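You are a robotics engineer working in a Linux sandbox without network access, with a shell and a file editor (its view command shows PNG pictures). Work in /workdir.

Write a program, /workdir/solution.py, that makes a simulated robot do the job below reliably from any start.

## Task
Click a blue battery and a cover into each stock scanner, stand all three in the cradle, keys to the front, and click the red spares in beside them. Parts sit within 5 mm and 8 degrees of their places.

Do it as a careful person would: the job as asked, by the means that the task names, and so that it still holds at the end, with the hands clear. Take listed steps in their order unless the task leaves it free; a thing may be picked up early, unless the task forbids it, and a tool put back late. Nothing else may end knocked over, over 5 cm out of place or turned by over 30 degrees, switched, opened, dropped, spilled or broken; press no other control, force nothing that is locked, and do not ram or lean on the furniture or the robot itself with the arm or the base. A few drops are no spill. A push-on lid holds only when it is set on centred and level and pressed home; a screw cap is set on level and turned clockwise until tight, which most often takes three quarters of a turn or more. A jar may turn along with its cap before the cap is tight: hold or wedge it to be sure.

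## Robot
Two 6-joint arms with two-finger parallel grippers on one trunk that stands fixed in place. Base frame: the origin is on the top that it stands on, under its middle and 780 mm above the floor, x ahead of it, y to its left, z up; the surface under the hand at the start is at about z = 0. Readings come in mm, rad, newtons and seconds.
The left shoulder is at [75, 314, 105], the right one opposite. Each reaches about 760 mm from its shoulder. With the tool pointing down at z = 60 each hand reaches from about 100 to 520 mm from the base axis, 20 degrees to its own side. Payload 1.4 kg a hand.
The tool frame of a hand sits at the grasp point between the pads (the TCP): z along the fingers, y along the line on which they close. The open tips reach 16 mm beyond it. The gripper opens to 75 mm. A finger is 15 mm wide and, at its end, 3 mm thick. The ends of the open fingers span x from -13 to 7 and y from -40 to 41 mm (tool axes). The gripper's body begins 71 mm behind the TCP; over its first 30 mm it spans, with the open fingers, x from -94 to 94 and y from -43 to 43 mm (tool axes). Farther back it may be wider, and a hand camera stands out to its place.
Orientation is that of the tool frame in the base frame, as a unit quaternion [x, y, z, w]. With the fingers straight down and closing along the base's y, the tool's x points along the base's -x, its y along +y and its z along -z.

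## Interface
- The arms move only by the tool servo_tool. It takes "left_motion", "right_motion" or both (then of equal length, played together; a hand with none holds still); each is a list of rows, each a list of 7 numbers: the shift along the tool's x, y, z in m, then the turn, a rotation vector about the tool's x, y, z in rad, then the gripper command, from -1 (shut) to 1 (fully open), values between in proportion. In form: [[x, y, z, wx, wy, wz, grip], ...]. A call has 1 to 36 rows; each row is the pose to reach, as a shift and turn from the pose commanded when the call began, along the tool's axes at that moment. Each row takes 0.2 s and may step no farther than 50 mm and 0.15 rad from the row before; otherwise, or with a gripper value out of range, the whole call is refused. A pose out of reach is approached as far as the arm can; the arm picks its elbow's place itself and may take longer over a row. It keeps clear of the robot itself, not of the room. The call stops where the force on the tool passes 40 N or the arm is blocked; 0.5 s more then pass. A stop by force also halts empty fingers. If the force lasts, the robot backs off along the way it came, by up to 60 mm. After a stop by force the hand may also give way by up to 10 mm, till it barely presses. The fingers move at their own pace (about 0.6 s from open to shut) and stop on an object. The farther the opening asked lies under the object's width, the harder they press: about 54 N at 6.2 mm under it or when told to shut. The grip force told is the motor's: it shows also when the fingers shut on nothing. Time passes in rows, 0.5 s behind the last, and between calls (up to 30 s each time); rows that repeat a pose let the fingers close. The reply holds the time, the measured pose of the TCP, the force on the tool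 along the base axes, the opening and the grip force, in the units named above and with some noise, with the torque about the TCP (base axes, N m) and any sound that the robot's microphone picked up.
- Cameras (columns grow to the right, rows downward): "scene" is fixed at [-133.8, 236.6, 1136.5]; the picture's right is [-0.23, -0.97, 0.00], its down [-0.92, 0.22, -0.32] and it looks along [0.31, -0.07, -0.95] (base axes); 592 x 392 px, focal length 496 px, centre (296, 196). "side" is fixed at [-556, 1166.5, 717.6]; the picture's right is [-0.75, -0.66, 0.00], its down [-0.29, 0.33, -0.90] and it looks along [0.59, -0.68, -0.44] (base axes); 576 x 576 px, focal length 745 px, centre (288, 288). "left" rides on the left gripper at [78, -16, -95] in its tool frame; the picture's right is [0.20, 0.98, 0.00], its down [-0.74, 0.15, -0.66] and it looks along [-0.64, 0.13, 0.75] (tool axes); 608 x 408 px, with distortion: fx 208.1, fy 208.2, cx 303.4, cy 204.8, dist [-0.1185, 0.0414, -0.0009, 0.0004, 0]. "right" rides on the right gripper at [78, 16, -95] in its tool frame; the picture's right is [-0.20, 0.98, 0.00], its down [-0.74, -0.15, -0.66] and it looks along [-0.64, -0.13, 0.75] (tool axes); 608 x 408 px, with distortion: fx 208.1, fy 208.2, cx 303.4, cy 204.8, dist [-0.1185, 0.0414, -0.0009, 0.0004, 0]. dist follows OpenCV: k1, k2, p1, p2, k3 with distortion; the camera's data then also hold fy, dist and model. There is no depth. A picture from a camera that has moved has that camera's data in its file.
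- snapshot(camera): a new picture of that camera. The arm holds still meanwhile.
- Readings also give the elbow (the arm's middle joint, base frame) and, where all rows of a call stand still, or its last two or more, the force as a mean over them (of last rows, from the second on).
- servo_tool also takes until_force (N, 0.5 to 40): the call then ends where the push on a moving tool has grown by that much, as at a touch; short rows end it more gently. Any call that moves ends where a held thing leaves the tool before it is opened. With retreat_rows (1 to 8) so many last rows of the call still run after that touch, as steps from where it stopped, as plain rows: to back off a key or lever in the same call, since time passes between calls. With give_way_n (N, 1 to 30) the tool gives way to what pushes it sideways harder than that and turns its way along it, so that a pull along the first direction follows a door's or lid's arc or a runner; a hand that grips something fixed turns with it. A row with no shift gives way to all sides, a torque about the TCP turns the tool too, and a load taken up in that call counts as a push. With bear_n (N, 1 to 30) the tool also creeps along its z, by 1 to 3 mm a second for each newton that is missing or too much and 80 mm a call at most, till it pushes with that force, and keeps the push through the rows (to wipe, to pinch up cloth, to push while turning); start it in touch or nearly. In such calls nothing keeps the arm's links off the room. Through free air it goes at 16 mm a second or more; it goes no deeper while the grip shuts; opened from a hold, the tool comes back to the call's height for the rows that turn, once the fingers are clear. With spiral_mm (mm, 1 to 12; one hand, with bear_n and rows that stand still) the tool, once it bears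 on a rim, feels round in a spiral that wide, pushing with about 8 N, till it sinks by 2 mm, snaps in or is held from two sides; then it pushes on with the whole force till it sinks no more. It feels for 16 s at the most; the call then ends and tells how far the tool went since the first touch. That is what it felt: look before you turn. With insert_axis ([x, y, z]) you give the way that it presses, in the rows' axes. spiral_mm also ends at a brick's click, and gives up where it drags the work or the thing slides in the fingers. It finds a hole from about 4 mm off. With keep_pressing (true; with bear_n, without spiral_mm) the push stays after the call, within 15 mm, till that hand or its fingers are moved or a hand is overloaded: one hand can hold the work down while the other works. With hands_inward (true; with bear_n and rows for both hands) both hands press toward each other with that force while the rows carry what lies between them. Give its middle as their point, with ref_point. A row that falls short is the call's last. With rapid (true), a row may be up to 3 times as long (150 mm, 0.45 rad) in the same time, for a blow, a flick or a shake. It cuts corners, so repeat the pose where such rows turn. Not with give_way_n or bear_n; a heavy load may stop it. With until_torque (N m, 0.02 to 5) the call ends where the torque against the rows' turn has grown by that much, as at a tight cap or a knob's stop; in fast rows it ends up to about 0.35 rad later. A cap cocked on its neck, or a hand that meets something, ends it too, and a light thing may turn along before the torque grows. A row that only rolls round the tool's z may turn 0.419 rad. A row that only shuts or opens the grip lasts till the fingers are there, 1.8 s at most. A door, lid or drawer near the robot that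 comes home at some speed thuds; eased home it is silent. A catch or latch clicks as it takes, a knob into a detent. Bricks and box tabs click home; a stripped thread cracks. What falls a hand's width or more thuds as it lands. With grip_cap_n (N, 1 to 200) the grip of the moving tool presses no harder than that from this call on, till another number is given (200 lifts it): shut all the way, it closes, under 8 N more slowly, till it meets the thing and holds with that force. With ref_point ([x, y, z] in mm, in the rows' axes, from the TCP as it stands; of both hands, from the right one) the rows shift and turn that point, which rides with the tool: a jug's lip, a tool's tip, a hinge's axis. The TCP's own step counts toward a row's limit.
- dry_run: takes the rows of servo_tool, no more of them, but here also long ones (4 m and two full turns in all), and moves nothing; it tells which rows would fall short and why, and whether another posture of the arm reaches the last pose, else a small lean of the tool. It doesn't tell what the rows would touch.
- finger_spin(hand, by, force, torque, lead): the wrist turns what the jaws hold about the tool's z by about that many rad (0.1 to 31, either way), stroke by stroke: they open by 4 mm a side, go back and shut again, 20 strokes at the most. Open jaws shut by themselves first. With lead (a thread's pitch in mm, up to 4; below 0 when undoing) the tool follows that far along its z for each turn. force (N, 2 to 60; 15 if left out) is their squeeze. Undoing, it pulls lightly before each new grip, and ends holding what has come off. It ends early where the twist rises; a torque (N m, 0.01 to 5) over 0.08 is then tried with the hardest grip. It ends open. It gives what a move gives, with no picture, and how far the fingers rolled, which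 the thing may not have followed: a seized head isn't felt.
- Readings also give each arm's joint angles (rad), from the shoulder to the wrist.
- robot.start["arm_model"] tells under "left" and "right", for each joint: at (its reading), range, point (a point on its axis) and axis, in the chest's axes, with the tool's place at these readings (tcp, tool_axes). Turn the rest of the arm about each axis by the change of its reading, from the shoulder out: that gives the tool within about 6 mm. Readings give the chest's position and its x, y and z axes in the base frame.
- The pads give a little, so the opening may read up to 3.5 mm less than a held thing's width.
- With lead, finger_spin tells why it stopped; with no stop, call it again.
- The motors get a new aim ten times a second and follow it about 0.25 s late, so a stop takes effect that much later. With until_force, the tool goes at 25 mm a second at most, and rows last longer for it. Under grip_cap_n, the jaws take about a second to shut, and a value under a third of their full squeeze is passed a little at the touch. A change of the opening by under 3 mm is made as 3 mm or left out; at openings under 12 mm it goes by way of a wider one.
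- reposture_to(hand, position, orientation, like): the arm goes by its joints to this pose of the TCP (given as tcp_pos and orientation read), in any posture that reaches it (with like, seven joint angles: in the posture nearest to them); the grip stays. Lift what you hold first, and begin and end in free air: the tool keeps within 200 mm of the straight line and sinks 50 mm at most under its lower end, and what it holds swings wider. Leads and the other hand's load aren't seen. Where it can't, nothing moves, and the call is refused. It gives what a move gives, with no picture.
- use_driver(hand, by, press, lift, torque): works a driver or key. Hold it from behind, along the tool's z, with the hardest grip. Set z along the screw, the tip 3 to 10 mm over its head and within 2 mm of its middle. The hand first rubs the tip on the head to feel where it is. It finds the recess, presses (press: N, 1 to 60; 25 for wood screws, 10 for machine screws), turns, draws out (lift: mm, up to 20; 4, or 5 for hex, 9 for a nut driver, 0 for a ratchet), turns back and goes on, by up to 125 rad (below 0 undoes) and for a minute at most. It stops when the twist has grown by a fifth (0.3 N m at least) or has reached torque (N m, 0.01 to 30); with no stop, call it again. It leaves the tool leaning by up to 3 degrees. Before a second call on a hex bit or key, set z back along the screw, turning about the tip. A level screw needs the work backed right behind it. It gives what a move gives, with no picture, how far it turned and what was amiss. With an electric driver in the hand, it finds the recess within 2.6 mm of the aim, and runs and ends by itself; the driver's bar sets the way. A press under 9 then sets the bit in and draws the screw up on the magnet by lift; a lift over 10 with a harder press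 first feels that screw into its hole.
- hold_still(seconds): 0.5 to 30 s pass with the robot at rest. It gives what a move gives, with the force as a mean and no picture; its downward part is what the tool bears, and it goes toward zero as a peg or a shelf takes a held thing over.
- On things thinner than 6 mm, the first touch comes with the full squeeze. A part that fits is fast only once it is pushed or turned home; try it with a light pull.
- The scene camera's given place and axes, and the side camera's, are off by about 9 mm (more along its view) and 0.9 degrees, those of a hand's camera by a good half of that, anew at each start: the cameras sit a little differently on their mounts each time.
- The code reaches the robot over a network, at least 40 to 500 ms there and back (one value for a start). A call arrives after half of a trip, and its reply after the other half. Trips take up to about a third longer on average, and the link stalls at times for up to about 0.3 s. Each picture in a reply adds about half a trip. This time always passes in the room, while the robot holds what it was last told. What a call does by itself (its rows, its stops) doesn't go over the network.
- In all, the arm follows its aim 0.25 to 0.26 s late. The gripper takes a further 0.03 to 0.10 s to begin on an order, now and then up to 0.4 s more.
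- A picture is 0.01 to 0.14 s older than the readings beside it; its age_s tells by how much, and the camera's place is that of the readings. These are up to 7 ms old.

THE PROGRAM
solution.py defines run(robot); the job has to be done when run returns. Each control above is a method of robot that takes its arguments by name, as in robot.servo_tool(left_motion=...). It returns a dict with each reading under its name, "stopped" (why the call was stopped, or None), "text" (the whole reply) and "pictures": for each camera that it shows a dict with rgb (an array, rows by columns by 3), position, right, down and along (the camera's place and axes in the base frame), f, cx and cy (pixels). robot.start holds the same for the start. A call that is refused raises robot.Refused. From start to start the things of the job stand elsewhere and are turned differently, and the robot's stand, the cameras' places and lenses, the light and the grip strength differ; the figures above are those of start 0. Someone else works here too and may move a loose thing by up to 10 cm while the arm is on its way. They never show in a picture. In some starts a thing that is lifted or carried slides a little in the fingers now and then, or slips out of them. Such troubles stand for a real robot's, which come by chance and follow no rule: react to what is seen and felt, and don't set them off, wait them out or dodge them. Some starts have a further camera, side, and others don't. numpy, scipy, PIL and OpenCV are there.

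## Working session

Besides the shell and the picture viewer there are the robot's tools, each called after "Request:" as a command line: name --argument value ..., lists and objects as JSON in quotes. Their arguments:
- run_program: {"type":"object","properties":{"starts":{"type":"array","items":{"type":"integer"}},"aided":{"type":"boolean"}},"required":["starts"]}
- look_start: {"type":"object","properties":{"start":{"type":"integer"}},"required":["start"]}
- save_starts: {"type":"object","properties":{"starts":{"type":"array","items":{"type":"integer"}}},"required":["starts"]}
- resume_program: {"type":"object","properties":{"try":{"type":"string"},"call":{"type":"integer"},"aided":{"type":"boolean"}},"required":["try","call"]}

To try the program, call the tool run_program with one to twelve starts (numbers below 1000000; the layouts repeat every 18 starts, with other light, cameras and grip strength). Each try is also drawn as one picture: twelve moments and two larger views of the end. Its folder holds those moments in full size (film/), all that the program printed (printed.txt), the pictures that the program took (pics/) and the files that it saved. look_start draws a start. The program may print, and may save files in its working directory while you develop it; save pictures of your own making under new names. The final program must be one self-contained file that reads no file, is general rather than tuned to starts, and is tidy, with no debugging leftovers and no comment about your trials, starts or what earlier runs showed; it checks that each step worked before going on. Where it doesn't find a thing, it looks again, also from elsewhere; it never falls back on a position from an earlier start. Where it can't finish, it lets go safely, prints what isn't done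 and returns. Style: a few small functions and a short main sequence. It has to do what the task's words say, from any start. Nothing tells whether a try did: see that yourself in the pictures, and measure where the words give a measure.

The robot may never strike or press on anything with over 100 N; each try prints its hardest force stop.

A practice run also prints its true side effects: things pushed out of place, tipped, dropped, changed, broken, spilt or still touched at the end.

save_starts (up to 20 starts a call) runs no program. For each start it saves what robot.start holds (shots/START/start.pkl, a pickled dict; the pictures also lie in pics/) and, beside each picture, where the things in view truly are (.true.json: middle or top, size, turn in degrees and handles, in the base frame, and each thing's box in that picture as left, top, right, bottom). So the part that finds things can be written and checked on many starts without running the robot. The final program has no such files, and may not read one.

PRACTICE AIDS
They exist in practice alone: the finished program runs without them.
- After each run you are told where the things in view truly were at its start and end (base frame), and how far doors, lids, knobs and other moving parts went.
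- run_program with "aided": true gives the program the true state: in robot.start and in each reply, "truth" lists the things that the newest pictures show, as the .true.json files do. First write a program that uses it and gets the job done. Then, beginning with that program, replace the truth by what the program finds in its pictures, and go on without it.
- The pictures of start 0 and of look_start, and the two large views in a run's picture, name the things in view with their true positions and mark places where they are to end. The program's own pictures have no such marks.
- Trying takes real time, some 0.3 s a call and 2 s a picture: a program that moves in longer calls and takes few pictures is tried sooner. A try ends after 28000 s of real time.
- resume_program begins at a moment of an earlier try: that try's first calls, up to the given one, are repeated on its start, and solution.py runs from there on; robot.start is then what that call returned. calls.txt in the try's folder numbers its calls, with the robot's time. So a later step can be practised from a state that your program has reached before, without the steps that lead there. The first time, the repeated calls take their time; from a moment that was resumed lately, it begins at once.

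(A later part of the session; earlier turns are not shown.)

```bash
cd /workdir/dev; cat src/p3.py
```

```text
# ---------------------------------------------------------------- the map

# The mast and the plates that the arms stand on, in the base frame.
FIXTURES = [((-80, -55, 0), (30, 55, 900)), ((20, 200, 0), (95, 400, 10)),
            ((20, -400, 0), (95, -200, 10))]
# The instruction card, which leans back behind the cradle, in the cradle's frame.
CARD = (pose((90, 0, -2), Y * 30 * DEG), (-5, -220, 0), (165, 220, 310))
# Room left for other things round the work, in the cradle's frame: behind, left and right.
MARGINS = [((302, -900, -8), (600, 900, 42)), ((338, -900, -8), (600, 900, 250)),
           ((318, -900, -8), (600, -572, 210)), ((100, 422, -8), (600, 900, 92)),
           ((-40, -900, -8), (50, -575, 72))]


def floor(height):
    return box(np.eye(4), (-500, -1200, -200), (1200, 1200, height))


class Part:
    """share tells how well the part was seen; it is zero once the part is built in."""

    def __init__(self, kind, T):
        self.kind, self.pose, self.share, self.in_hand = kind, T, 0, None
        self.lost = self.astray = self.laid_out = False
        self.vain_searches = 0


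class Hand(Arm):
    """An arm with its camera."""

    def __init__(self, robot, side, reply):
        super().__init__(robot, side, reply)
        self.given_mount, self.finger_pictures = self.mount, []
        self.as_gripped, self.parked = None, True

    @property
    def camera(self):
        return self.tool @ self.mount

    @property
    def span(self):
        axis = np.abs(self.as_gripped[1, :3]).argmax()
        return next(2 * half[axis] for _, half in self.load.kind.solids if half[axis] < 37)

    @property
    def holding(self):
        return -9 < self.value("width") - self.span < 4

    def check_grip(self):
        if self.load and not self.holding:
            raise Trouble(f"the {self.load.kind.name} is not in the fingers")

    def send(self, steps, **options):
        stopped = super().send(steps, **options)
        self.check_grip()
        return stopped

    def hold(self, part, in_hand):
        self.load, self.as_gripped, part.in_hand = part, in_hand, in_hand
        self.check_grip()

    def calibrate(self, picture):
        """Find where the camera really sits from the open fingers, seen on many backgrounds."""
        self.finger_pictures.append(picture["rgb"])
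        view = View({**picture, "rgb": np.mean(self.finger_pictures, 0)})
        edges, given, spread = finger_edges(75), inv(self.given_mount), np.repeat((6, .3 * DEG), 3)
        starts = [inv(self.mount)] + [view.snap(edges, given, spread, 30) for _ in range(4)]
        sight = max((view.refine(edges, view.snap(edges, T, spread / 3, 8), given, spread)
                     for T in starts), key=lambda sight: sight.support)
        say('calibrate', self.side, '%.2f %d' % (sight.share, sight.support), six(given @ inv(sight.pose)))  # dev
        if sight.support > 30:
            self.mount = inv(sight.pose)

    def view(self):
        """A new picture, without the fingers and the load; checks how the load sits."""
        picture = self.robot.snapshot(camera=self.side)["pictures"][self.side]
        width = self.value("width")
        if width > 74.5 and len(self.finger_pictures) < 8:
            self.calibrate(picture)
        view = View(picture)
        for solid in gripper_solids(width):
            view.hide(apply(inv(self.mount), solid))
        if self.load:
            self.check_load(view)
            view.hide(apply(inv(self.mount) @ self.load.in_hand, self.load.kind.hull))
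        return view

    def check_load(self, view):
        """A load may sink a little in the fingers; any other slide has to show clearly."""
        part, expected = self.load, inv(self.mount) @ self.as_gripped
        across, down = np.abs([self.as_gripped[1, :3], (self.tool @ self.as_gripped)[2, :3]])
        sunk = view.find(part.kind, expected, np.r_[.3 + .7 * across + 2 * down, 1 - across / 2])
        lowered = [inv(self.camera) @ pose(-depth * Z) @ self.tool @ part.in_hand
                   for depth in ((0,) if sunk.share > .75 else (0, 14, 28))]
        slid = max((view.find(part.kind, T, np.r_[7 - 5 * across, 2 + 8 * across]) for T in lowered),
                   key=lambda sight: sight.support)
        say('inhand', part.kind.name, '%.2f %d' % (sunk.share, sunk.support), six(inv(expected) @ sunk.pose), '%.2f %d' % (slid.share, slid.support), six(inv(expected) @ slid.pose))  # dev
        if slid.share > max(.55, sunk.share + .1) and slid.support > sunk.support + 13:
            part.in_hand = self.mount @ slid.pose
        elif sunk.share > .45:
            part.in_hand = self.mount @ sunk.pose


class Bench:
    """The hands and the parts. A Kalman filter keeps joint errors and part poses in agreement."""

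    def __init__(self, robot):
        reply = dict(robot.start)
        self.hands = self.left, self.right = [Hand(robot, side, reply) for side in ("left", "right")]
        self.parts, self.in_cradle, self.frame, self.failures = [], [], None, 0
        self.walls = [box(np.eye(4), *fixture) for fixture in FIXTURES]
        self.doubt = np.diag(np.tile(np.r_[Arm.STEADY_ERROR, Arm.POSTURE_ERROR], 2) ** 2)

    def all(self, *kinds):
        return [part for part in self.parts if part.kind in kinds and part.share]

    @property
    def cradle(self):
        return best_of(self.all(CRADLE))

    @property
    def lying(self):
        return ([part for part in self.parts
                 if part.share and part.in_hand is None and not part.vain_searches]
                + [Part(kind, self.cradle.pose @ seat) for kind, seat in self.in_cradle])

    def other(self, hand):
        return self.left if hand is self.right else self.right

    def slots(self, part):
        return 24 + 6 * self.parts.index(part) + np.arange(6)

    def add(self, kind, T):
        self.parts.append(Part(kind, T))
        self.doubt = np.pad(self.doubt, (0, 6))
        self.place(self.parts[-1], T)
        return self.parts[-1]

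    def place(self, part, T, astray=False):
        """Start afresh on a part that is at about T: flat on the bench, unless it is astray."""
        part.pose = T if astray else flat((*part.kind.middle(T)[:2], 6), heading(T[:3, 0]))
        part.in_hand, part.astray, slots = None, astray, self.slots(part)
        spread = (30, 30, 30, .3, .3, .3) if astray else (60, 60, 5, 0, 0, .35)
        self.doubt[slots], self.doubt[:, slots] = 0, 0
        self.doubt[slots, slots] = np.square(spread)

    def observe(self, hand, part, sight):
        """Take in a sight of a part, unless it disagrees with what is known."""
        arm, slots = 12 * self.hands.index(hand) + np.arange(12), self.slots(part)
        T = hand.camera @ sight.pose
        noise = sight.covariance + np.diag([0, 0, 0, 1, 1, 0]) * (DEG / 4) ** 2
        if (inv(part.pose) @ T)[0, 0] < 0 and len(part.kind.alike(T)) > 1:
            T, noise = T @ flat(0 * Z, 180), noise * np.outer([-1, -1, 1] * 2, [-1, -1, 1] * 2)
        miss, H = motion(inv(part.pose) @ T), np.zeros((6, len(self.doubt)))
        H[:, arm] = -np.tile(adjoint(inv(T)) @ hand.jacobian(hand.joints), 2)
        H[:, slots] = np.eye(6)
        kept, fresh = np.ones(len(self.doubt)), np.zeros(len(self.doubt))
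        kept[arm[6:]] = hand.nearness
        fresh[slots] = np.square([.7, .7, .5, .005, .005, .005]) * (self.doubt[slots, slots] > 0)
        for play in (0, 1, 2) if sight.share > .55 else (0,):
            fresh[arm[6:]] = (Arm.POSTURE_ERROR ** 2 * (1.02 - hand.nearness ** 2)
                              + (play * Arm.PLAY) ** 2)
            doubt = self.doubt * np.outer(kept, kept) + np.diag(fresh)
            weight = inv(H @ doubt @ H.T + noise * (1 + play))
            if miss @ weight @ miss < 25:
                break
        else:
            say('  obs REJECTED', part.kind.name, xyzw(part.pose), 'miss', six(inv(part.pose) @ T), 'chi %.0f' % (miss @ weight @ miss))  # dev
            return False
        say('  obs', part.kind.name, xyzw(part.pose), 'miss', six(inv(part.pose) @ T), 'chi %.0f' % (miss @ weight @ miss), play, 'dq', hand.offsets / DEG)  # dev
        gain = doubt @ H.T @ weight
        self.doubt, change = doubt - gain @ H @ doubt, gain @ miss
        hand.errors[1] *= hand.nearness
        hand.checked_at = hand.value("joint angles")
        for one, step in zip(self.hands, change[:24].reshape(2, 2, 6)):
            one.errors += step
        for one, step in zip(self.parts, change[24:].reshape(-1, 6)):
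            one.pose = moved(one.pose, step)
        return True

    def update(self, hand, part, sight):
        """Take in a sight of a part that may have been moved; false if it can't lie like that."""
        if self.observe(hand, part, sight):
            return True
        self.place(part, hand.camera @ sight.pose, part.astray)
        return self.observe(hand, part, sight)

    def view(self, hand):
        view = hand.view()
        for kind, seat in self.in_cradle:
            if kind is CLOSED:
                view.hide(apply(inv(hand.camera) @ self.cradle.pose @ seat, kind.hull))
        return view

    def spot(self, hand, view, kind, middle, radius):
        """Sights of a kind lying flat round middle, the best first."""
        guesses = inv(hand.camera) @ kind.flat_guesses(middle, radius)
        guesses = list(view.candidates(kind, guesses, (6, 6, 0, 0, 0, 6), 2 if kind is CRADLE else 6))
        guesses += [T @ flat(0 * Z, 180) for T in guesses[:4] if kind.is_scanner]
        sights, found = [view.find(kind, T, (5, 5, 5, 2, 2, 4)) for T in guesses], []
        for sight in sorted(sights, key=lambda sight: -sight.share):
            place = kind.middle(hand.camera @ sight.pose)
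            if (sight.share > .68 and -8 < place[2] < 100 and norm((place - middle)[:2]) < 1.5 * radius
                    and all(distance(kind.middle(sight.pose), kind.boxes(one.pose)) > 8
                            for one in found)):
                found.append(sight)
        return found

    def spot_fallen(self, hand, view, part, middle):
        """Sights of a part that may lie in any way round middle, the best first."""
        def ranked(sights):  # a marked face has more edges that can fail to show
            return sorted(sights, key=lambda one: -one.support - 10 * (inv(one.pose)[2, 3] > 0))

        kind, spread = part.kind, (3, 3, 3, 4, 4, 4)
        guesses = inv(hand.camera) @ kind.fallen_guesses(middle, 130, part.pose)
        if kind is COVER:  # by their edges alone, gaps and shadows pass for covers
            guesses = guesses[np.argsort(-view.blackness(guesses))[:8000]]
        sights = [view.find(kind, T, spread)
                  for T in view.candidates(kind, guesses, (5, 5, 5, 7, 7, 7), 14)]
        sights.append(view.find(kind, inv(hand.camera) @ part.pose, (8, 8, 8, 3, 3, 4)))
        flips = [pose(kind.size * Z, X * np.pi)] + [flat(0 * Z, 180)] * kind.is_scanner
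        sights += [view.find(kind, sight.pose @ flip, spread)
                   for sight in ranked(sights)[:5] for flip in flips]
        for sight in sights: say('   fallen? %.2f %d' % (sight.share, sight.support), kind.middle(hand.camera @ sight.pose), (hand.camera @ sight.pose)[2, :3] * 100) if sight.support > 20 else 0  # dev
        return ranked(sight for sight in sights if sight.share > .55 and sight.support > 25
                      and (kind is not COVER or view.blackness(sight.pose[None]) > .7))

    def credible(self, hand, part, sight, last):
        """Whether a sight is near where a part was last, in the clear, and not of another one."""
        kind, eye = part.kind, hand.camera[:3, 3]
        middle = kind.middle(hand.camera @ sight.pose)
        ray, beyond = np.linspace(eye, middle, 80), np.linspace(middle, 1.3 * middle - .3 * eye, 20)
        for other in self.lying:
            if other is not part and not other.lost and kind is not CRADLE:
                body, *hump = other.kind.boxes(other.pose)
                like = hump if other.kind.carries is kind else [body] * (other.kind is kind and not hump)
                if (distance(ray, [body]).min() < -3 or distance(middle, [body]) < 2
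                        or like and distance(beyond, like).min() < 3):
                    return False
        return (-8 < middle[2] < 120 and norm((middle - kind.middle(last))[:2]) < 320
                and distance(ray, self.walls).min() > -3)

    def note(self, hand, view, kind, middle, radius):
        """Enter all parts of a kind that a view shows lying flat round middle."""
        for sight in self.spot(hand, view, kind, middle, radius):
            T = hand.camera @ sight.pose
            if distance(kind.middle(T), self.walls) < 0:
                continue
            known = [part for part in self.lying if not part.lost
                     and distance(kind.middle(T), part.kind.boxes(part.pose)) < 8]
            known += [part for part in self.all(kind) if part.lost or kind is CRADLE]
            part = known[0] if known else self.add(kind, T)
            say(' note', kind.name, '%.2f' % sight.share, xyzw(T))  # dev
            take_in = self.update if sight.share > part.share or part.lost else self.observe
            if part.kind is kind and part in self.parts and take_in(hand, part, sight):
                part.share, part.lost, part.vain_searches = max(part.share, sight.share), False, 0

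    def track(self, hand, part):
        """A further look at a part that has just been located; false if it doesn't show."""
        sight = self.view(hand).find(part.kind, inv(hand.camera) @ part.pose, (2, 2, 2, 1, 1, 1))
        say('track', part.kind.name, '%.2f' % sight.share)  # dev
        return sight.share > .45 and self.observe(hand, part, sight)

    def locate(self, hand, part):
        """Look at a part; it may have been moved."""
        view = self.view(hand)
        sight = view.find(part.kind, inv(hand.camera) @ part.pose, (6, 6, 5, 1.5, 1.5, 4))
        say('locate', part.kind.name, '%.2f %d' % (sight.share, sight.support))  # dev
        if sight.share > .45 and self.observe(hand, part, sight):
            return
        clear = sight.share > .68 or sight.share > .45 and sight.support > 25
        for sight in [sight] if clear else self.spot(hand, view, part.kind, part.pose[:3, 3], 130):
            if self.credible(hand, part, sight, part.pose) and self.update(hand, part, sight):
                return
        part.lost = True
        raise Trouble(f"the {part.kind.name} is not where it was")

    def fence(self):
        """From now on keep off the card and off the margins of the work."""
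        self.frame = self.cradle.pose
        self.walls[len(FIXTURES):] = [box(self.frame, *margin) for margin in MARGINS]
        self.walls.append(box(self.frame @ CARD[0], *CARD[1:]))

    def obstacles(self, *but):
        return sum((part.kind.boxes(part.pose) for part in self.lying if part not in but), self.walls)

    def go(self, hand, target, alone=True):
        """Take a hand to a pose, after the other one has made way."""
        if alone and not self.other(hand).parked:
            self.park(self.other(hand))
        hand.parked = False
        hand.travel(target, [floor(0)] + self.obstacles())

    def park(self, hand):
        bearing = 65 if hand is self.left else 0
        self.go(hand, hand_pose(hand.around(bearing, 230, 150), bearing, 10), alone=False)
        hand.parked = True

    def look_out(self, hand, bearing, radius, tilt, kinds):
        """Look for parts from a place round the arm's base, if there is a way to it."""
        target = hand_pose(hand.around(bearing, radius, 150), bearing, tilt)
        with contextlib.suppress(NoRoom):
            self.go(hand, target)
            view, ahead = self.view(hand), target[:3, 2] / -target[2, 2]
            for kind in kinds:
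                self.note(hand, view, kind, target[:3, 3] + 160 * ahead, 190)

    def survey(self, hand, wanted, lookouts):
        """Look from one place after another until the wanted numbers of parts are known."""
        for lookout in lookouts:
            if any(sum(not part.lost for part in self.all(kind)) < count
                   for kind, count in wanted.items()):
                self.look_out(hand, *lookout, wanted)

    def look_at(self, place, height, variety):
        """The nearer hand takes a picture of a place; variety is how oddly it may stand."""
        for _ in range(20):
            hand = min(self.hands, key=lambda hand: (
                norm(place - hand.base[:3, 3]) + 100 * bool(hand.load) + RANDOM.normal(0, variety)))
            side = flat(place * (1, 1, 0), hand.bearing(place) + RANDOM.normal(0, 25 + variety / 3))
            back, up, tilt = RANDOM.uniform((20, -20, 5), (80, 25, 20))
            target = side @ hand_pose((-back, 0, height + up), 0, tilt)
            if hand.clearance(hand.solve(target)[0], self.obstacles(), hand.balls(75)) > 30:
                with contextlib.suppress(NoRoom):
                    self.go(hand, target)
                    if not hand.load and hand.opening < 75:
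                        hand.grip(75)
                    return hand, self.view(hand)
            variety += 5
        raise NoRoom("no hand can get a look at the place")

    def search(self, part):
        """Look for a lost part from ever new places, till two looks agree on how it lies."""
        kind, last, sight = part.kind, part.pose, None
        for look in range(12):
            variety = 10 * look + 30 * part.vain_searches
            aim = kind.middle(part.pose) + RANDOM.normal(0, 0 if sight else variety * .6, 3) * (1, 1, 0)
            hand, view = self.look_at(aim, 110 + kind.size[0] / 2, variety)
            say('search', kind.name, look, hand.side, aim)  # dev
            sights = (self.spot(hand, view, kind, aim, 130) if kind is CRADLE
                      else self.spot_fallen(hand, view, part, aim))
            before, sight = sight, next((one for one in sights if self.credible(hand, part, one, last)), None)
            if sight: say('  best %.2f %d' % (sight.share, sight.support), kind.middle(hand.camera @ sight.pose), (hand.camera @ sight.pose)[2, :3] * 100)  # dev
            if (before and sight and norm(kind.middle(hand.camera @ sight.pose) - aim) < 20
                    and self.observe(hand, part, sight)):
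                part.lost, part.vain_searches = False, 0
                say('FOUND', kind.name, kind.middle(part.pose), part.pose[2, :3] * 100, true_of(kind, part.pose))  # dev
                return
            self.place(part, hand.camera @ sight.pose if sight else last, astray=kind is not CRADLE)
            if sight:
                self.observe(hand, part, sight)
        self.place(part, last, astray=kind is not CRADLE)
        part.vain_searches += 1
        raise Trouble(f"the {kind.name} cannot be found")
```

```bash
cd /workdir/dev; cat src/p4.py
```

```text
# ---------------------------------------------------------------- handling

TIGHT, ENOUGH, PLENTY = -4, 2, 5
GRASP_HEIGHTS = {BATTERY: 25, SPARE: 27, COVER: 24}
LEANS = (0, 45, 62, 90, 180)
# Places to lay things down and to hand a scanner over, in the cradle's frame.
SPOTS = [(x, y, 0) for y in (-283, -420, -510, 310) for x in (-40, 38, -118, 135)]
HAND_OVER = hand_pose((-25, -260, 122), 90, 65) @ inv(hand_pose((15, 0, 18), 180))
BY_THE_TOP = pose((-58, 0, 10), -Y * 90 * DEG) @ hand_pose(0 * Z, 0, 20)
# Bearing, radius and tilt of the places from which each hand looks for its parts.
LOOKOUTS = {"left": [(70, 230, 20), (52, 330, 25), (45, 300, 15), (60, 380, 20), (90, 230, 15),
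                     (50, 200, 10)],
            "right": [(35, 260, 10), (15, 400, 20), (15, 300, 10), (25, 180, 0), (25, 380, 10),
                      (5, 380, 10), (45, 200, 10), (0, 230, 5), (60, 280, 10)]}


def grasps(kind, T, shifts=(0,), tilts=(0, 10, 20, 35, 42), widest=60):
    """Poses of the hand in the frame of a part that lies at T, each with its opening."""
    rest = rest_of(T)
    level = pose(kind.size * Z / 2) @ inv(rest)
    ground, top = apply(inv(level), kind.hull)[:, 2].min(), np.abs(rest[2, :3]) @ kind.size / 2
    height = ground + GRASP_HEIGHTS.get(kind, 18) if rest is RESTS[0] else max(ground + 19, top - 15)
    for tilt, shift, yaw in itertools.product(tilts, shifts, (0, 180, 90, -90)):
        grasp = level @ hand_pose((*shift * rest[:2, 0], height + abs(tilt) / 20), yaw, tilt)
        span = np.abs(grasp[:3, 1]) @ kind.size
        on_the_hump = kind.is_scanner and span < 50 and grasp[0, 3] < 35
        if span < widest and not on_the_hump:
            yield grasp, min(75, span + 11)
    if kind is CLOSED and rest is RESTS[0] and widest > COVER.size[0]:
        for tilt, yaw in itertools.product(tilts, (90, -90)):
            yield hand_pose(SEAT + (GRASP_HEIGHTS[COVER] - 3) * Z, yaw, tilt), 75


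def room_at(hand, boxes, kind, place, grasp, opening, slack=1):
    """The room for a hand that grips a part from its sides at a place, and on the way down."""
    if abs((place @ grasp)[2, 1]) > .6:
        return -99
    boxes = boxes + [floor(apply(place, kind.hull)[:, 2].min() - 5)]
    room = min(PLENTY, hand.room(place @ grasp, boxes, opening, slack))
    if room < TIGHT:
        return room
    return min(room, hand.room(above(place @ grasp, 45), boxes, opening, slack + 7))


def choose(bench, hand, part, options, start, goals, least=ENOUGH):
    """The first grasp and opening with about the most room at start and at a goal, if any."""
    room, best = functools.partial(room_at, hand, bench.obstacles(part), part.kind), None
    for option in jumbled(options, 2 * bench.failures):
        at_start = room(start, *option)
        for goal in goals:
            if at_start >= least and (at_both := min(at_start, room(goal, *option))) >= least:
                best, least = option, at_both + 1
        if least > PLENTY:
            break
    return best


def cramped(bench, hand, part, T):
    return not choose(bench, hand, part, grasps(part.kind, T), T, [T])


def roomiest(bench, hand, goals):
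    """The first of the goals where the hand has enough room to set its load, else the best."""
    boxes, best, most = bench.obstacles(), None, TIGHT - 2
    for goal in goals:
        room = room_at(hand, boxes, hand.load.kind, goal, inv(hand.load.in_hand), hand.span + 11, 6)
        if room > most:
            best, most = goal, room
        if most >= ENOUGH:
            break
    return best


def space(bench, part, place):
    """How far a part would be from all else if it lay at a place."""
    points = np.vstack([part.kind.hull, part.kind.hull * (.66, 0, 1)])
    return distance(apply(place, points), bench.obstacles(part)).min()


def free_places(bench, part, lean):
    """Poses to set a part down in: flat, or leaning so that it tips onto its underside."""
    places = (bench.frame @ flat(spot, yaw) for spot in SPOTS for yaw in range(-90, 270, 30))
    free = itertools.islice((place for place in places if space(bench, part, place) > 12), 40)
    turns = [part.kind.leaning(axis, lean) for axis in (X, -X, Y, -Y)[:4 if lean % 180 else 1]]
    return jumbled((place @ turn for place in free for turn in turns), 5 * bench.failures)


def approach(bench, hand, part, target, opening):
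    """Hover over a pose in a part's frame; false if the part turns out to have been moved."""
    planned = part.pose
    bench.go(hand, above(part.pose @ target, 45))
    hand.grip(opening)
    for height in (25, 21):
        if height == 25 or not bench.track(hand, part):
            bench.locate(hand, part)
        if max(gap(planned, part.pose)) > 12:
            return False
        hand.settle(above(part.pose @ target, height))
    return True


def take(bench, hand, part, grasp, opening):
    """Pick a part up; false if that has to be planned anew."""
    say('take', hand.side, part.kind.name, six(grasp), opening)  # dev
    if not approach(bench, hand, part, grasp, opening):
        return False
    for depth in (0, 7, 14):  # it may lie lower than it looks
        place = pose(-depth * Z) @ part.pose
        if depth:
            hand.grip(opening)
        for _ in range(2):
            hand.line(place @ grasp, until_force=12)
            if gap(hand.tool, place @ grasp)[0] < 9:
                break
        else:
            raise Trouble(f"the fingers do not get round the {part.kind.name}")
        hand.settle(place @ grasp)
        say('grasp', part.kind.name, depth, six(inv(place @ grasp) @ hand.tool))  # dev
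        in_hand = inv(hand.tool) @ place
        if hand.grip(0) > 10:
            break
    hand.hold(part, in_hand)
    hand.view()
    hand.shift(35 * Z)
    hand.view()
    return True


def let_go(bench, hand, leaning=False):
    """Open the fingers and draw them clear."""
    part, opening, hand.load = hand.load, max(hand.span, hand.value("width")) + 12, None
    bench.place(part, part.kind.settled(hand.tool @ part.in_hand), astray=part.lost)
    hand.grip(min(75, opening))
    hand.line(hand.tool @ pose(-70 * Z) if leaning else pose(50 * Z) @ hand.tool)


def put(bench, hand, places):
    """Set the load down in one of the free places; false if the hand has room in none."""
    part, place = hand.load, roomiest(bench, hand, places)
    if place is None:
        return False
    bench.go(hand, pose(45 * Z) @ place @ inv(part.in_hand))
    hand.view()
    hand.settle(pose(28 * Z) @ place @ inv(part.in_hand))
    hand.line(pose(-16 * Z) @ place @ inv(part.in_hand), until_force=8)
    say('put', xyzw(place), place[2, :3] * 100, six(inv(place) @ hand.tool @ part.in_hand))  # dev
    part.lost = place[2, 2] < .9
    let_go(bench, hand, leaning=part.lost)
    if not part.lost:
        bench.locate(hand, part)
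    return True


def set_down(bench, hand):
    if not any(put(bench, hand, free_places(bench, hand.load, lean)) for lean in LEANS):
        raise NoRoom(f"there is no room to set the {hand.load.kind.name} down")


def lay_anew(bench, first, part, suits, least):
    """Either hand lays a part where it suits, or tips it back, or else takes it to more room."""
    kind, tilt = part.kind, np.arccos(np.clip(part.pose[2, 2], -1, 1)) / DEG
    shifts = (0, 45, -45) if kind.is_scanner else (0,)
    options = list(grasps(kind, part.pose, shifts, (0, 20, 40, -20, -40, 55), 72))
    if abs(part.pose[2, 0]) > .7:
        options += grasps(kind, np.eye(4), shifts, (45, -45))
    hands = [hand for hand in (first, bench.other(first)) if not hand.load
             and choose(bench, hand, part, options, part.pose, [part.pose], least)]
    steepest = tilt + 25 if least < ENOUGH else max(1, tilt - 8)
    for lean in (lean for lean in LEANS if hands and lean < steepest):
        places = [place for place in free_places(bench, part, lean) if lean or suits(place)]
        places = jumbled(places, 99 * (lean > max(1, tilt - 8)))
        for hand in hands:
            if option := choose(bench, hand, part, options, part.pose, places, least):
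                say('lay anew', hand.side, lean, len(places))  # dev
                if take(bench, hand, part, *option) and not put(bench, hand, places):
                    set_down(bench, hand)
                return True
    return False


def drags(part):
    """Ways to slide an empty scanner, each with the place for the fingertips in its well."""
    if part.kind is EMPTY and part.pose[2, 2] > .97:
        for length, slant in itertools.product((-90, 90, -150, 150), (.35, -.35, 0)):
            way = length * np.array([1, slant, 0])
            yield part.pose[:3, :3] @ way, part.pose @ pose(SEAT + np.sign(way) * (12, 5, 0))


def pushes(part):
    """Ways to slide any part, each with the place for the fingertips behind it."""
    for length, yaw in itertools.product((60, 130, 200, 270, 340), (0, 180, 90, -90)):
        frame = flat(part.kind.middle(part.pose), heading(part.pose[:3, 0]) + yaw)
        back = apply(inv(frame) @ part.pose, part.kind.hull)[:, 0].min()
        yield length * frame[:3, 0], frame @ flat((back - 12, 0, -3), 90)


def plan_slide(bench, hand, part, ways, least):
    """A way that ends where the fingers get round a part, and the hand's pose in its frame."""
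    margin = min(ENOUGH, space(bench, part, part.pose) - 6)
    for way, tips in ways(part):
        middle, end = pose(way / 2) @ part.pose, pose(way) @ part.pose
        touches = [(inv(part.pose) @ tips @ hand_pose(0 * Z, yaw, tilt) @ pose(turn=X * roll * DEG)
                    @ pose(-16 * Z), 0)
                   for roll, tilt, yaw in itertools.product((0, 15, -15), (0, 15, 30), (0, 180))]
        if (all(space(bench, part, T) > margin for T in (middle, end))
                and not cramped(bench, hand, part, part.kind.settled(end))
                and (touch := choose(bench, hand, part, touches, part.pose, [end], least))):
            return way, touch[0]


def slide(bench, hand, part, ways, least):
    """Drag or push a part with the shut fingers, out of a place where they find no room."""
    plan = not hand.load and cramped(bench, hand, part, part.pose) and plan_slide(
        bench, hand, part, ways, least)
    if not plan:
        return False
    way, touch = plan
    say('slide', hand.side, ways.__name__, way, six(touch))  # dev
    hand.grip(30)
    if approach(bench, hand, part, touch, 30):
        hand.grip(0)
        hand.line(pose(-8 * (ways is drags) * Z) @ part.pose @ touch, until_force=5)
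        start = hand.tool[:3, 3]
        hand.shift(way, stride=6, **({"bear_n": 2} if ways is drags else {"until_force": 15}))
        say('slide end', six(inv(part.pose) @ hand.tool @ inv(touch)))  # dev
        bench.place(part, pose(hand.tool[:3, 3] - start) @ part.pose)
        part.lost = ways is pushes
        hand.shift(60 * Z)
        hand.grip(65)
        if not part.lost:
            bench.locate(hand, part)
    return True


def pick(bench, hand, part, goals, shifts=(0,)):
    """Pick a part up so that it can be set at a goal; lay it anew or pull it out if need be."""
    def plan(T, least=ENOUGH):
        return rest_of(T) is RESTS[0] and choose(
            bench, hand, part, grasps(part.kind, T, shifts), T, goals, least)

    if hand.load and roomiest(bench, hand, goals) is None:
        set_down(bench, hand)
    for _ in range(8):
        if hand.load:
            return
        if part.lost:
            bench.search(part)
        for least in (ENOUGH, TIGHT):
            if option := plan(part.pose, least):
                take(bench, hand, part, *option)
            if (option or slide(bench, hand, part, drags, ENOUGH)
                    or lay_anew(bench, hand, part, plan, least)
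                    or any(slide(bench, one, part, pushes, least) for one in bench.hands)):
                break
        else:
            break
    part.lost = True
    raise Trouble(f"the {part.kind.name} cannot be picked up")


def handiest(bench, hand, kind, near):
    """The part of a kind to deal with next: the held one, a fallen one, else a free one near by."""
    def waiting():
        return [part for part in bench.all(kind) if not (part.laid_out and kind is EMPTY)]

    def rank(part):
        return (part.vain_searches, not (part.lost or part.astray),
                cramped(bench, hand, part, part.pose), norm((part.pose - near)[:2, 3]))

    if hand.load:
        return hand.load
    if all(part.vain_searches for part in waiting()):
        known = sum(not part.lost for part in bench.all(kind))
        bench.survey(hand, {kind: known + 1}, LOOKOUTS[hand.side])
    if not waiting():
        raise Trouble(f"no {kind.name} is to be seen")
    part = min(waiting(), key=rank)
    if part.lost:
        bench.search(part)
    return part


def lower(bench, hand, host, seat, heights):
    """Bring the load over a seat of host by sight and set it in; returns how high it stays."""
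    def over(height):
        return pose(height * Z) @ host.pose @ seat @ inv(hand.load.in_hand)

    if host.lost:
        bench.search(host)
    for _ in range(3):
        planned = host.pose
        bench.go(hand, over(heights[0]))
        bench.locate(hand, host)
        if max(gap(planned, host.pose)) < 15:
            break
    for height in heights[1:-1]:
        hand.settle(over(height), .6)
        bench.track(hand, host)
        true_offset(host, hand, seat)  # dev
    hand.settle(over(heights[-1]), .6)
    say('over', six(inv(host.pose @ seat) @ hand.tool @ hand.load.in_hand))  # dev
    hand.clicked = False
    hand.line(over(-6), until_force=6)
    say('touch', six(inv(host.pose @ seat) @ hand.tool @ hand.load.in_hand))  # dev
    if (hand.tool - over(0))[2, 3] > 2.5:
        hand.bear(8, 4, spiral_mm=4)
        say('spiral', six(inv(host.pose @ seat) @ hand.tool @ hand.load.in_hand))  # dev
    return (hand.tool - over(0))[2, 3]


def click_in(bench, hand, host, seat):
    """Press the load home on a seat of host and let go; false, with it in hand, if no click."""
    part, pressed = hand.load, 6
    goal = roomiest(bench, hand, part.kind.alike(host.pose @ seat))
    if goal is None:
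        say('no room at seat')  # dev
        return False
    seat = inv(host.pose) @ goal
    fits = lower(bench, hand, host, seat, (80, 45, 20, 9, 8)) < 12
    for force in (14, 22, 30) if fits else ():
        if not hand.clicked and force == 22:
            hand.bear(10, 4, spiral_mm=3)
            say('spiral', six(inv(host.pose @ seat) @ hand.tool @ hand.load.in_hand))  # dev
        if not hand.clicked:
            hand.bear(pressed := force, 12)
            say('pressed', six(inv(host.pose @ seat) @ hand.tool @ hand.load.in_hand))  # dev
    hand.shift(.45 * pressed * Z)
    print(part.kind.name, part.pose[:2, 3].round(), 'on', bench.parts.index(host), hand.clicked, pressed)  # dev
    if not (fits and hand.clicked):
        hand.shift(45 * Z)
        return False
    let_go(bench, hand)
    part.share = 0
    return True


def recover(bench, afresh):
    """After a trouble: note what was dropped, lift the hands; afresh, set their loads down too."""
    for hand in bench.hands:
        if hand.load and not hand.holding:
            say('DROP', hand.side, hand.load.kind.name, hand.load.kind.middle(hand.tool @ hand.load.in_hand))  # dev
            hand.load.lost = True
            let_go(bench, hand)
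        elif hand.tool[2, 3] < 90:
            hand.shift((90 - hand.tool[2, 3]) * Z)
        if hand.load and afresh:
            set_down(bench, hand)


# ---------------------------------------------------------------- the job

def explore(bench):
    """Find the parts and the cradle."""
    left, right = bench.hands
    bench.survey(left, {EMPTY: 3}, LOOKOUTS["left"][:2])
    bench.survey(left, {CRADLE: 1},
                 [(-20, 180, 10), (0, 200, 15), (-40, 200, 10), (20, 180, 10), (-10, 160, 20)])
    if not bench.all(CRADLE):
        raise Trouble("the cradle is not to be seen")
    bench.fence()
    bench.survey(left, {EMPTY: 3}, LOOKOUTS["left"][2:])
    bench.look_out(right, 66, 380, 25, [CRADLE])
    bench.survey(right, {BATTERY: 3, SPARE: 2, COVER: 3}, LOOKOUTS["right"])
    bench.fence()
    for part in bench.parts: say('MAP', part.kind.name, xyzw(part.pose), '%.2f' % part.share)  # dev


def lay_out(bench, to_go):
    """The left hand brings a scanner to where both hands reach it."""
    scanner = handiest(bench, bench.left, EMPTY, bench.left.base)
    spots = [bench.frame @ flat(spot, -90) for spot in SPOTS[:4]]
    spots = [spot for spot in spots if space(bench, scanner, spot) > ENOUGH]
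    pick(bench, bench.left, scanner, spots[:to_go], (0, -20, 20))
    if not put(bench, bench.left, spots[:to_go]):
        raise NoRoom("there is no room to lay the scanner out")
    scanner.laid_out = True


def fit(bench, kind, before, after):
    """The right hand clicks a part into a scanner, trying one scanner after the other."""
    hosts = list(RANDOM.permutation(bench.all(before)))
    if not hosts:
        raise Trouble(f"no {before.name} is to be seen")
    part = handiest(bench, bench.right, kind, bench.right.base)
    pick(bench, bench.right, part, kind.alike(hosts[0].pose @ pose(SEAT)))
    for host in hosts:
        if click_in(bench, bench.right, host, pose(SEAT)):
            host.kind = after
            return
    raise Trouble(f"the {kind.name} does not click")


def hand_over(bench, scanner):
    """The right hand raises a scanner upright; the left takes its top, from the keys' side."""
    (left, right), goal = bench.hands, bench.frame @ HAND_OVER
    pick(bench, right, scanner, [goal], (15, 30))
    bench.go(right, goal @ inv(scanner.in_hand))
    right.view()
    held = right.tool @ scanner.in_hand
    left.grip(75)
    bench.go(left, held @ BY_THE_TOP @ pose(-80 * Z), alone=False)
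    for back, doubt in ((45, 10), (25, 3), (0, 3), (0, 3)):
        sight = left.view().find(CLOSED, inv(left.camera) @ held, np.repeat((doubt, doubt / 3), 3))
        say('keys %.2f' % sight.share, six(inv(held) @ left.camera @ sight.pose))  # dev
        if sight.share < .6:
            break
        held = left.camera @ sight.pose
        left.settle(held @ BY_THE_TOP @ pose(-back * Z))
    if sight.share < .6 or not 45 < left.grip(0) < 58:
        left.grip(75)
        left.line(left.tool @ pose(-60 * Z))
        raise Trouble("the left hand does not get hold of the scanner")
    right.load = None
    left.hold(scanner, inv(left.tool) @ held)
    right.grip(75)
    right.line(right.tool @ pose(-50 * Z))
    bench.park(right)
    left.check_grip()


def insert(bench, scanner, seat):
    """The left hand gets hold of a scanner's top and sets it into a pocket."""
    left = bench.left
    if scanner.in_hand is None and rest_of(scanner.pose) is not RESTS[0] and (option := choose(
            bench, left, scanner, grasps(CLOSED, scanner.pose, (-55,)), scanner.pose,
            [bench.cradle.pose @ seat])):
        take(bench, left, scanner, *option)
    if not left.load:
        hand_over(bench, scanner)
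    left.view()
    if lower(bench, left, bench.cradle, seat, (55, 42, 38)) > 6:
        left.shift(50 * Z)
        raise Trouble("the scanner does not go into its pocket")
    let_go(bench, left)
    sight = left.view().find(CLOSED, inv(left.camera) @ bench.cradle.pose @ seat, (3,) * 6)
    say('stood %.2f %d' % (sight.share, sight.support), six(inv(bench.cradle.pose @ seat) @ left.camera @ sight.pose))  # dev
    if sight.share < .45:
        scanner.lost = True
        raise Trouble("the scanner does not stand in its pocket")


def stand(bench, pocket):
    """Stand a scanner in a pocket of the cradle, keys to the front."""
    seat = pose(pocket + 43 * Z, Y * 90 * DEG) @ pose(-10.25 * Z)
    scanner = bench.left.load or handiest(bench, bench.right, CLOSED, bench.frame @ HAND_OVER)
    if scanner.in_hand is not None or max(gap(scanner.pose, bench.cradle.pose @ seat)) > 9:
        insert(bench, scanner, seat)
    scanner.share = 0
    bench.in_cradle.append((CLOSED, seat))


def add_spare(bench):
    """The right hand clicks a spare into a free bay of the cradle."""
    bays = [pose(bay) for bay in BAYS
            if all(gap(pose(bay), seat)[0] > 1 for _, seat in bench.in_cradle)]
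    spare = handiest(bench, bench.right, SPARE, bench.right.base)
    pick(bench, bench.right, spare, [T for bay in bays for T in SPARE.alike(bench.cradle.pose @ bay)])
    for bay in bays:
        if click_in(bench, bench.right, bench.cradle, bay):
            bench.in_cradle.append((SPARE, bay))
            return
    raise Trouble("the red spare does not click")


def clear_away(bench):
    """Set down what the hands still hold and take them clear of the work."""
    for hand in bench.hands:
        with contextlib.suppress(NoRoom):
            recover(bench, afresh=True)
        if hand.load:
            hand.shift(-hand.tool[2, 3] * Z, until_force=8)
            let_go(bench, hand)
        bench.park(hand)


def attempt(bench, step, *details):
    """Try a step till it works; false if it never does."""
    for bench.failures in range(12):
        try:
            if bench.failures:
                recover(bench, afresh=bench.failures % 3 == 0)
            say('STEP', step.__name__)  # dev
            step(bench, *details)
            return True
        except (Trouble, bench.left.robot.Refused) as trouble:
            say('TROUBLE', trouble)  # dev
            print(f"{step.__name__}: {trouble}")
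    return False


def run(robot):
    bench = Bench(robot)
    steps = ([(explore,)] + [(lay_out, to_go) for to_go in (3, 2, 1)]
             + [(fit, BATTERY, EMPTY, LOADED)] * 3 + [(fit, COVER, LOADED, CLOSED)] * 3
             + [(stand, pocket) for pocket in POCKETS] + [(add_spare,)] * 2)
    bench, steps = resumed(robot, bench, steps)  # dev
    while steps and attempt(bench, *steps[0]):
        steps.pop(0)
        bench.left_to_do = len(steps)  # dev
    attempt(bench, clear_away)
    print("Not done: " + ", ".join(step[0].__name__ for step in steps) if steps else "All done.")
```

```bash
cd /workdir/dev; cat src/tail.py; cat mk.py; cat dv.py; cat g.sh
```

```text
# ================= dev instrumentation
import pickle as _pk, time as _tm, traceback as _tb
np.set_printoptions(suppress=True, precision=1, linewidth=220)
_LOG = []; _OUT = open('dev.txt', 'w'); _S = dict(n=0, truth=[], pic=None)
def say(*a):
    print('[%d]' % _S['n'], *a, file=_OUT, flush=True)
class _Proxy:
    def __init__(s, robot):
        s._r = robot; s.start = robot.start; s.Refused = robot.Refused; _S['truth'] = robot.start.get('truth') or []
    def __getattr__(s, name):
        def call(**kw):
            _checkpoint(); _S['n'] += 1
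            r = getattr(s._r, name)(**kw)
            if name == 'snapshot':
                _S['pic'] = (_S['n'], kw['camera'])
                if r.get('truth'): _S['truth'] = r['truth']
                if r.get('heard'): say('   heard in snapshot', r['heard'])
                _LOG.append(dict(n=_S['n'], name=name, kw=kw, truth=r.get('truth'), pic={k: v for k, v in r['pictures'][kw['camera']].items() if k != 'rgb'}))
            else:
                _LOG.append(dict(n=_S['n'], name=name, kw=kw, r={k: v for k, v in r.items() if k not in ('pictures', 'truth')}))
                extra = [l for l in r['text'].split('\n') if not l.startswith(('time_s', 'left_', 'right_', 'chest', 'left joints', 'right joints', 'stops so far'))]
                extra = [l.replace('the force on the tool changed by as much as was asked; the commanded pose now lies on the row\'s line, as far along as the tool got', 'TOUCH') for l in extra]
                opts = {k: v for k, v in kw.items() if 'motion' not in k and k != 'insert_axis'}
                h = 'left' if 'left_motion' in kw else 'right'
                if extra or r.get('stopped') or opts:
                    say('   ', h, 't=%.0f' % r['time_s'], opts, 'p', r[h + '_tcp_pos'], 'F', r[h + '_ft_force'], 'w', r[h + '_width'], '|', ' / '.join(extra)[:400])
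            return r
        return call
def six(T): return motion(T) * (1, 1, 1, 1 / DEG, 1 / DEG, 1 / DEG)
def xyzw(T): return np.r_[T[:3, 3], heading(T[:3, 0])]
def truth(*keys):
    return [(t['name'][-7:], t['centre'], t.get('yaw'), t.get('tilt')) for t in _S['truth'] if any(k in t['name'] for k in keys) and 'cradle' not in t['name']]
_NAMES = {'blue': 'scanner battery', 'red': 'spare battery', 'cover': 'battery cover', 'cradle': 'scanner cradle'}
def true_of(kind, T):
    name = _NAMES.get(kind.name.split()[0], 'stock scanner'); c = apply(T, [kind.size * Z / 2])[0]
    ts = [t for t in _S['truth'] if t['name'] == name]
    return min(ts, key=lambda t: norm(np.array(t['centre']) - c)) if ts else None
def true_offset(host, hand, seat):
    L = hand.tool @ hand.load.in_hand; a, b = true_of(host.kind, host.pose), true_of(hand.load.kind, L)
    if not (a and b): return
    yaw = a['yaw'] + 90; yaw += 180 * round((heading(host.pose[:3, 0]) - yaw) / 180)
    H = flat((*a['centre'][:2], a['foot_top_z'][0]), yaw); h = 25 if hand.load.kind is CLOSED else hand.load.kind.size[2]
    est = apply(inv(host.pose) @ L, [h / 2 * Z])[0]; true = apply(inv(H), [b['centre']])[0]
    say('TRUE', hand.load.kind.name, 'true-est', true - est, 'tilt', b.get('tilt'), 'dyaw %.0f' % ((b['yaw'] - a['yaw'] + 45) % 90 - 45), 'est', six(inv(host.pose @ seat) @ L))
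_fit = View.fit
def _logged_fit(self, edges, T, spread):
    out = _fit(self, edges, T, spread)
    name, look = next(((k, i) for k, v in globals().items() if isinstance(v, Kind) for i, e in enumerate(v.looks) if e is edges), (None, 0))
    if name or out.share > 0:
        _LOG.append(dict(n=_S['n'], name='fit', pic=_S['pic'], kind=name, look=look, edges=None if name else edges, T0=T, spread=spread, T=out.pose, cov=out.covariance, share=out.share))
    return out
View.fit = _logged_fit
_view = Hand.view
def _logged_view(self):
    v = _view(self)
    _LOG.append(dict(n=_S['n'], name='view', side=self.side, tool=self.tool, mount=self.mount, errors=self.errors.copy(), reply={k: x for k, x in self.reply.items() if k not in ('pictures', 'truth')}))
    return v
Hand.view = _logged_view
import copy as _cp, glob as _gl
_STATES = {}; _init = Bench.__init__
def _bench_init(self, robot):
    _init(self, robot); _S['bench'] = self
Bench.__init__ = _bench_init
def _enc(v, b):
    if isinstance(v, Kind): return ('KIND', next(k for k, x in globals().items() if x is v))
    if isinstance(v, Part): return ('PART', b.parts.index(v)) if v in b.parts else None
    if isinstance(v, Arm): return ('HAND', b.hands.index(v))
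    if isinstance(v, (list, tuple)): return [_enc(x, b) for x in v]
    if isinstance(v, np.ndarray): return np.float32(v) if v.size > 999 else v.copy()
    if isinstance(v, dict): return {k: _enc(x, b) for k, x in v.items() if k not in ('pictures', 'truth')}
    return v
def _dec(v, b):
    if v == ('KIND', 'CARD') if isinstance(v, tuple) else False: return 'OLD'
    if isinstance(v, tuple) and len(v) == 2 and isinstance(v[0], str): return {'KIND': globals(), 'PART': b.parts, 'HAND': b.hands}[v[0]][v[1]]
    if isinstance(v, list): return [_dec(x, b) for x in v]
    if isinstance(v, np.ndarray) and v.dtype == np.float32: return np.float64(v)
    return v
def _checkpoint():
    b = _S.get('bench')
    if b is None: return
    skip = ('robot', 'finger_pictures', 'hands', 'parts', 'left', 'right', 'twists', 'limits', 'pivots', 'axes', 'zero', 'home', 'other', 'bench')
    d = lambda o: {k: _enc(v, b) for k, v in vars(o).items() if k not in skip}
    _STATES[_S['n']] = dict(bench=d(b), hands=[d(h) for h in b.hands], parts=[d(p) for p in b.parts])
def restore(robot, pattern, n):
    L = _pk.load(open(sorted(_gl.glob('/workdir/runs/' + pattern + '/log.pkl'))[-1], 'rb')); st = L['states'][n]
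    robot.start = _S['start'] = L['start']; _S['n'] = n
    b = Bench(robot); b.parts += [Part(None, None) for _ in st['parts']]
    for o, d in zip([b, *b.hands, *b.parts], [st['bench'], *st['hands'], *st['parts']]):
        vars(o).update({k: _dec(v, b) for k, v in d.items()})
    for h in b.hands: h.finger_pictures = [None] * 99
    for p in b.parts:
        if p.kind == 'OLD': p.kind, p.share = BATTERY, 0
    if 'walls' not in st['bench'] and b.frame is not None:
        f = b.frame; b.walls += [box(f, *m) for m in MARGINS] + [box(f @ CARD[0], *CARD[1:])]
    b.left.reply = b.right.reply = max((h.reply for h in b.hands), key=lambda r: r['time_s'])
    return b
def resumed(robot, bench, steps):
    if not RESUME: return bench, steps
    b = restore(robot, *RESUME)
    return b, steps[-getattr(b, 'left_to_do', len(steps)):]
_arm_send = Arm.send; _DICE = np.random.default_rng()
def _stress_send(self, steps, **options):
    rate = STRESS.get(self.side[0] + self.load.kind.name[:2], 0) if self.load and not options and self.value('grip_force') > 5 else 0
    if rate and _S.get('dropped', 0) < STRESS['most'] and _DICE.random() < rate * (len(steps) + 1) / 60:
        k = _DICE.integers(len(steps)); steps = (list(steps) + [steps[-1]] * 3)[:k + 3]; _S['dropped'] = _S.get('dropped', 0) + 1
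        rows = [[*map(float, motion(step) * (1e-3, 1e-3, 1e-3, 1, 1, 1)), -1 if j < k else min(1, (self.span + 14) / 37.5 - 1)] for j, step in enumerate(steps)]
        say('INJECTED', self.load.kind.name, self.load.kind.middle(self.tool @ steps[k] @ self.load.in_hand))
        self.reply.update(self.robot.servo_tool(**{self.side + '_motion': rows})); return self.reply['stopped']
    return _arm_send(self, steps, **options)
Arm.send = _stress_send
_main = run
def run(robot):
    t0 = _tm.process_time()
    try:
        _main(_Proxy(robot))
    except BaseException:
        say(_tb.format_exc()); print(_tb.format_exc()[-600:])
    finally:
        say('cpu', _tm.process_time() - t0)
        _checkpoint(); st = dict(_S.get('start') or robot.start)
        st['pictures'] = {k: {a: x for a, x in p.items() if a != 'rgb'} for k, p in st.get('pictures', {}).items()}
        _pk.dump(dict(start=st, log=_LOG, states=_STATES), open('log.pkl', 'wb'))
import sys,re,os
def load(parts=('p1','p2','p3','p4')):
    src=''.join(open(f'/workdir/dev/src/{p}.py').read() for p in parts)
    tmp='/workdir/dev/sol%d.tmp'%os.getpid(); open(tmp,'w').write(src+"\ndef say(*a): pass\ndef true_of(*a): pass\ndef six(T): return motion(T) * (1, 1, 1, 1 / DEG, 1 / DEG, 1 / DEG)\ndef xyzw(T): return np.r_[T[:3, 3], heading(T[:3, 0])]\n"); os.replace(tmp,'/workdir/dev/sol.py'); return src
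if __name__=='__main__':
    src=load(); a=sys.argv[1:]
    if a==['final']: src=''.join(l for l in src.splitlines(True) if not l.rstrip().endswith('# dev'))
    else: src+=open('/workdir/dev/src/tail.py').read()+'RESUME = %r\n'%((a[0]+'*',int(a[1])) if a else None,)
    if a!=['final']: src+='STRESS = %s\n'%__import__('os').environ.get('STRESS','{}')
    if len(a)>2: src+=open('/workdir/dev/'+a[2]).read()
    open('/workdir/solution.py','w').write(src)
import mk; mk.load()
from sol import *
import vis0,pickle,time,types
from vis0 import sheet
np.set_printoptions(suppress=True,precision=2,linewidth=200)
UPRIGHT=CLOSED
KIND={'stock scanner':EMPTY,'scanner battery':BATTERY,'spare battery':SPARE,'battery cover':COVER,'scanner cradle':CRADLE}
def tp(t): return flat((t['centre'][0],t['centre'][1],t['foot_top_z'][0]),t['yaw']+90)
def overlay(v,items,s=2,gain=1.5,raw=None):
    im=cv2.resize(np.clip((v.image if raw is None else raw)*gain,0,255).astype(np.uint8),None,fx=s,fy=s,interpolation=cv2.INTER_CUBIC)
    h=cv2.resize(v.hidden,None,fx=s,fy=s)>.5; im[h^cv2.erode(h.astype(np.uint8),np.ones((3,3))).astype(bool)]=(255,0,255)
    for (e,T),col in zip(items,[(0,255,0),(255,60,60),(0,200,255),(255,255,255)]*9):
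        for u in (v.lay_out(e,T)[1]+.5)*s-.5: cv2.circle(im,tuple(np.round(u*16).astype(int)),14,col,-1,cv2.LINE_AA,4)
    return im
import glob,json
from PIL import Image
def loadrun(pat):
    d=sorted(glob.glob('/workdir/runs/'+pat))[-1]; L=pickle.load(open(d+'/log.pkl','rb')); L['dir']=d; return L
def getview(L,n):
    e=next(e for e in L['log'] if e['n']==n and e['name']=='snapshot'); cam=e['kw']['camera']
    p=dict(e['pic'],rgb=np.array(Image.open(sorted((f for f in glob.glob(L['dir']+'/pics/*.png') if '/000_' not in f),key=lambda f:int(f.split('/')[-1].split('_')[0]))[snaps(L).index(n)-len(snaps(L))]).convert('RGB')))
    v=View(p); v.raw=p['rgb']; v.truth=e['truth']
    w=next((x for x in L['log'] if x['n']==n and x['name']=='view'),None)
    if w:
        v.tool,v.mount,v.side,v.info=w['tool'],w['mount'],w['side'],w
        for s in gripper_solids(w['reply'][cam+'_width']): v.hide(apply(inv(v.mount),s))
    return v
def snaps(L): return [e['n'] for e in L['log'] if e['name']=='snapshot']
def offline(pat,n,pics=False):
    """the bench as it was after call n"""
    import sol,re
    src=open('/workdir/dev/src/tail.py').read()
    ns=dict(vars(sol)); import pickle as _pk, glob as _gl
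    ns.update(_pk=_pk,_gl=_gl,_S={})
    exec(src[src.index('def _dec('):src.index('def _checkpoint')]+src[src.index('def restore('):src.index('def resumed')],ns)
    return ns['restore'](types.SimpleNamespace(),pat,n)
def why(b,hand,target,opening,*but):
    j,miss=hand.solve(target,reserve=.09); bx=b.obstacles(*but)[1:]
    c=[hand.clearance(j,[x],opening) for x in bx]; k=int(np.argmin(c))
    return 'miss %.1f'%miss,j.round(2),'room %.1f'%c[k],bx[k][0][:3,3].round(),bx[k][1]
def why(b,hand,target,opening,*but):
    j,miss=hand.solve(target,reserve=.09); bx=b.obstacles(*but); balls=hand.balls(opening)
    c=[hand.clearance(j,[x],balls) for x in bx]; k=int(np.argmin(c))
    d=distance(apply(target,balls[:,:3]),[bx[k]])-balls[:,3]
    return 'miss %.1f'%miss,j.round(1).tolist(),'room %.1f'%c[k],bx[k][0][:3,3].round().tolist(),'ball',int(d.argmin()),round(d.min())
#!/bin/bash
# g.sh RUN FROM TO : compact log
awk -v a=$2 -v b=$3 '{n=substr($1,2,length($1)-2)+0} n>=a && n<=b' /workdir/runs/$1/dev.txt | grep -v "^\[[0-9]*\]   obs [a-z]\|fallen?\|TRUE\|${4:-zzzz}" | cut -c1-${W:-190}
```

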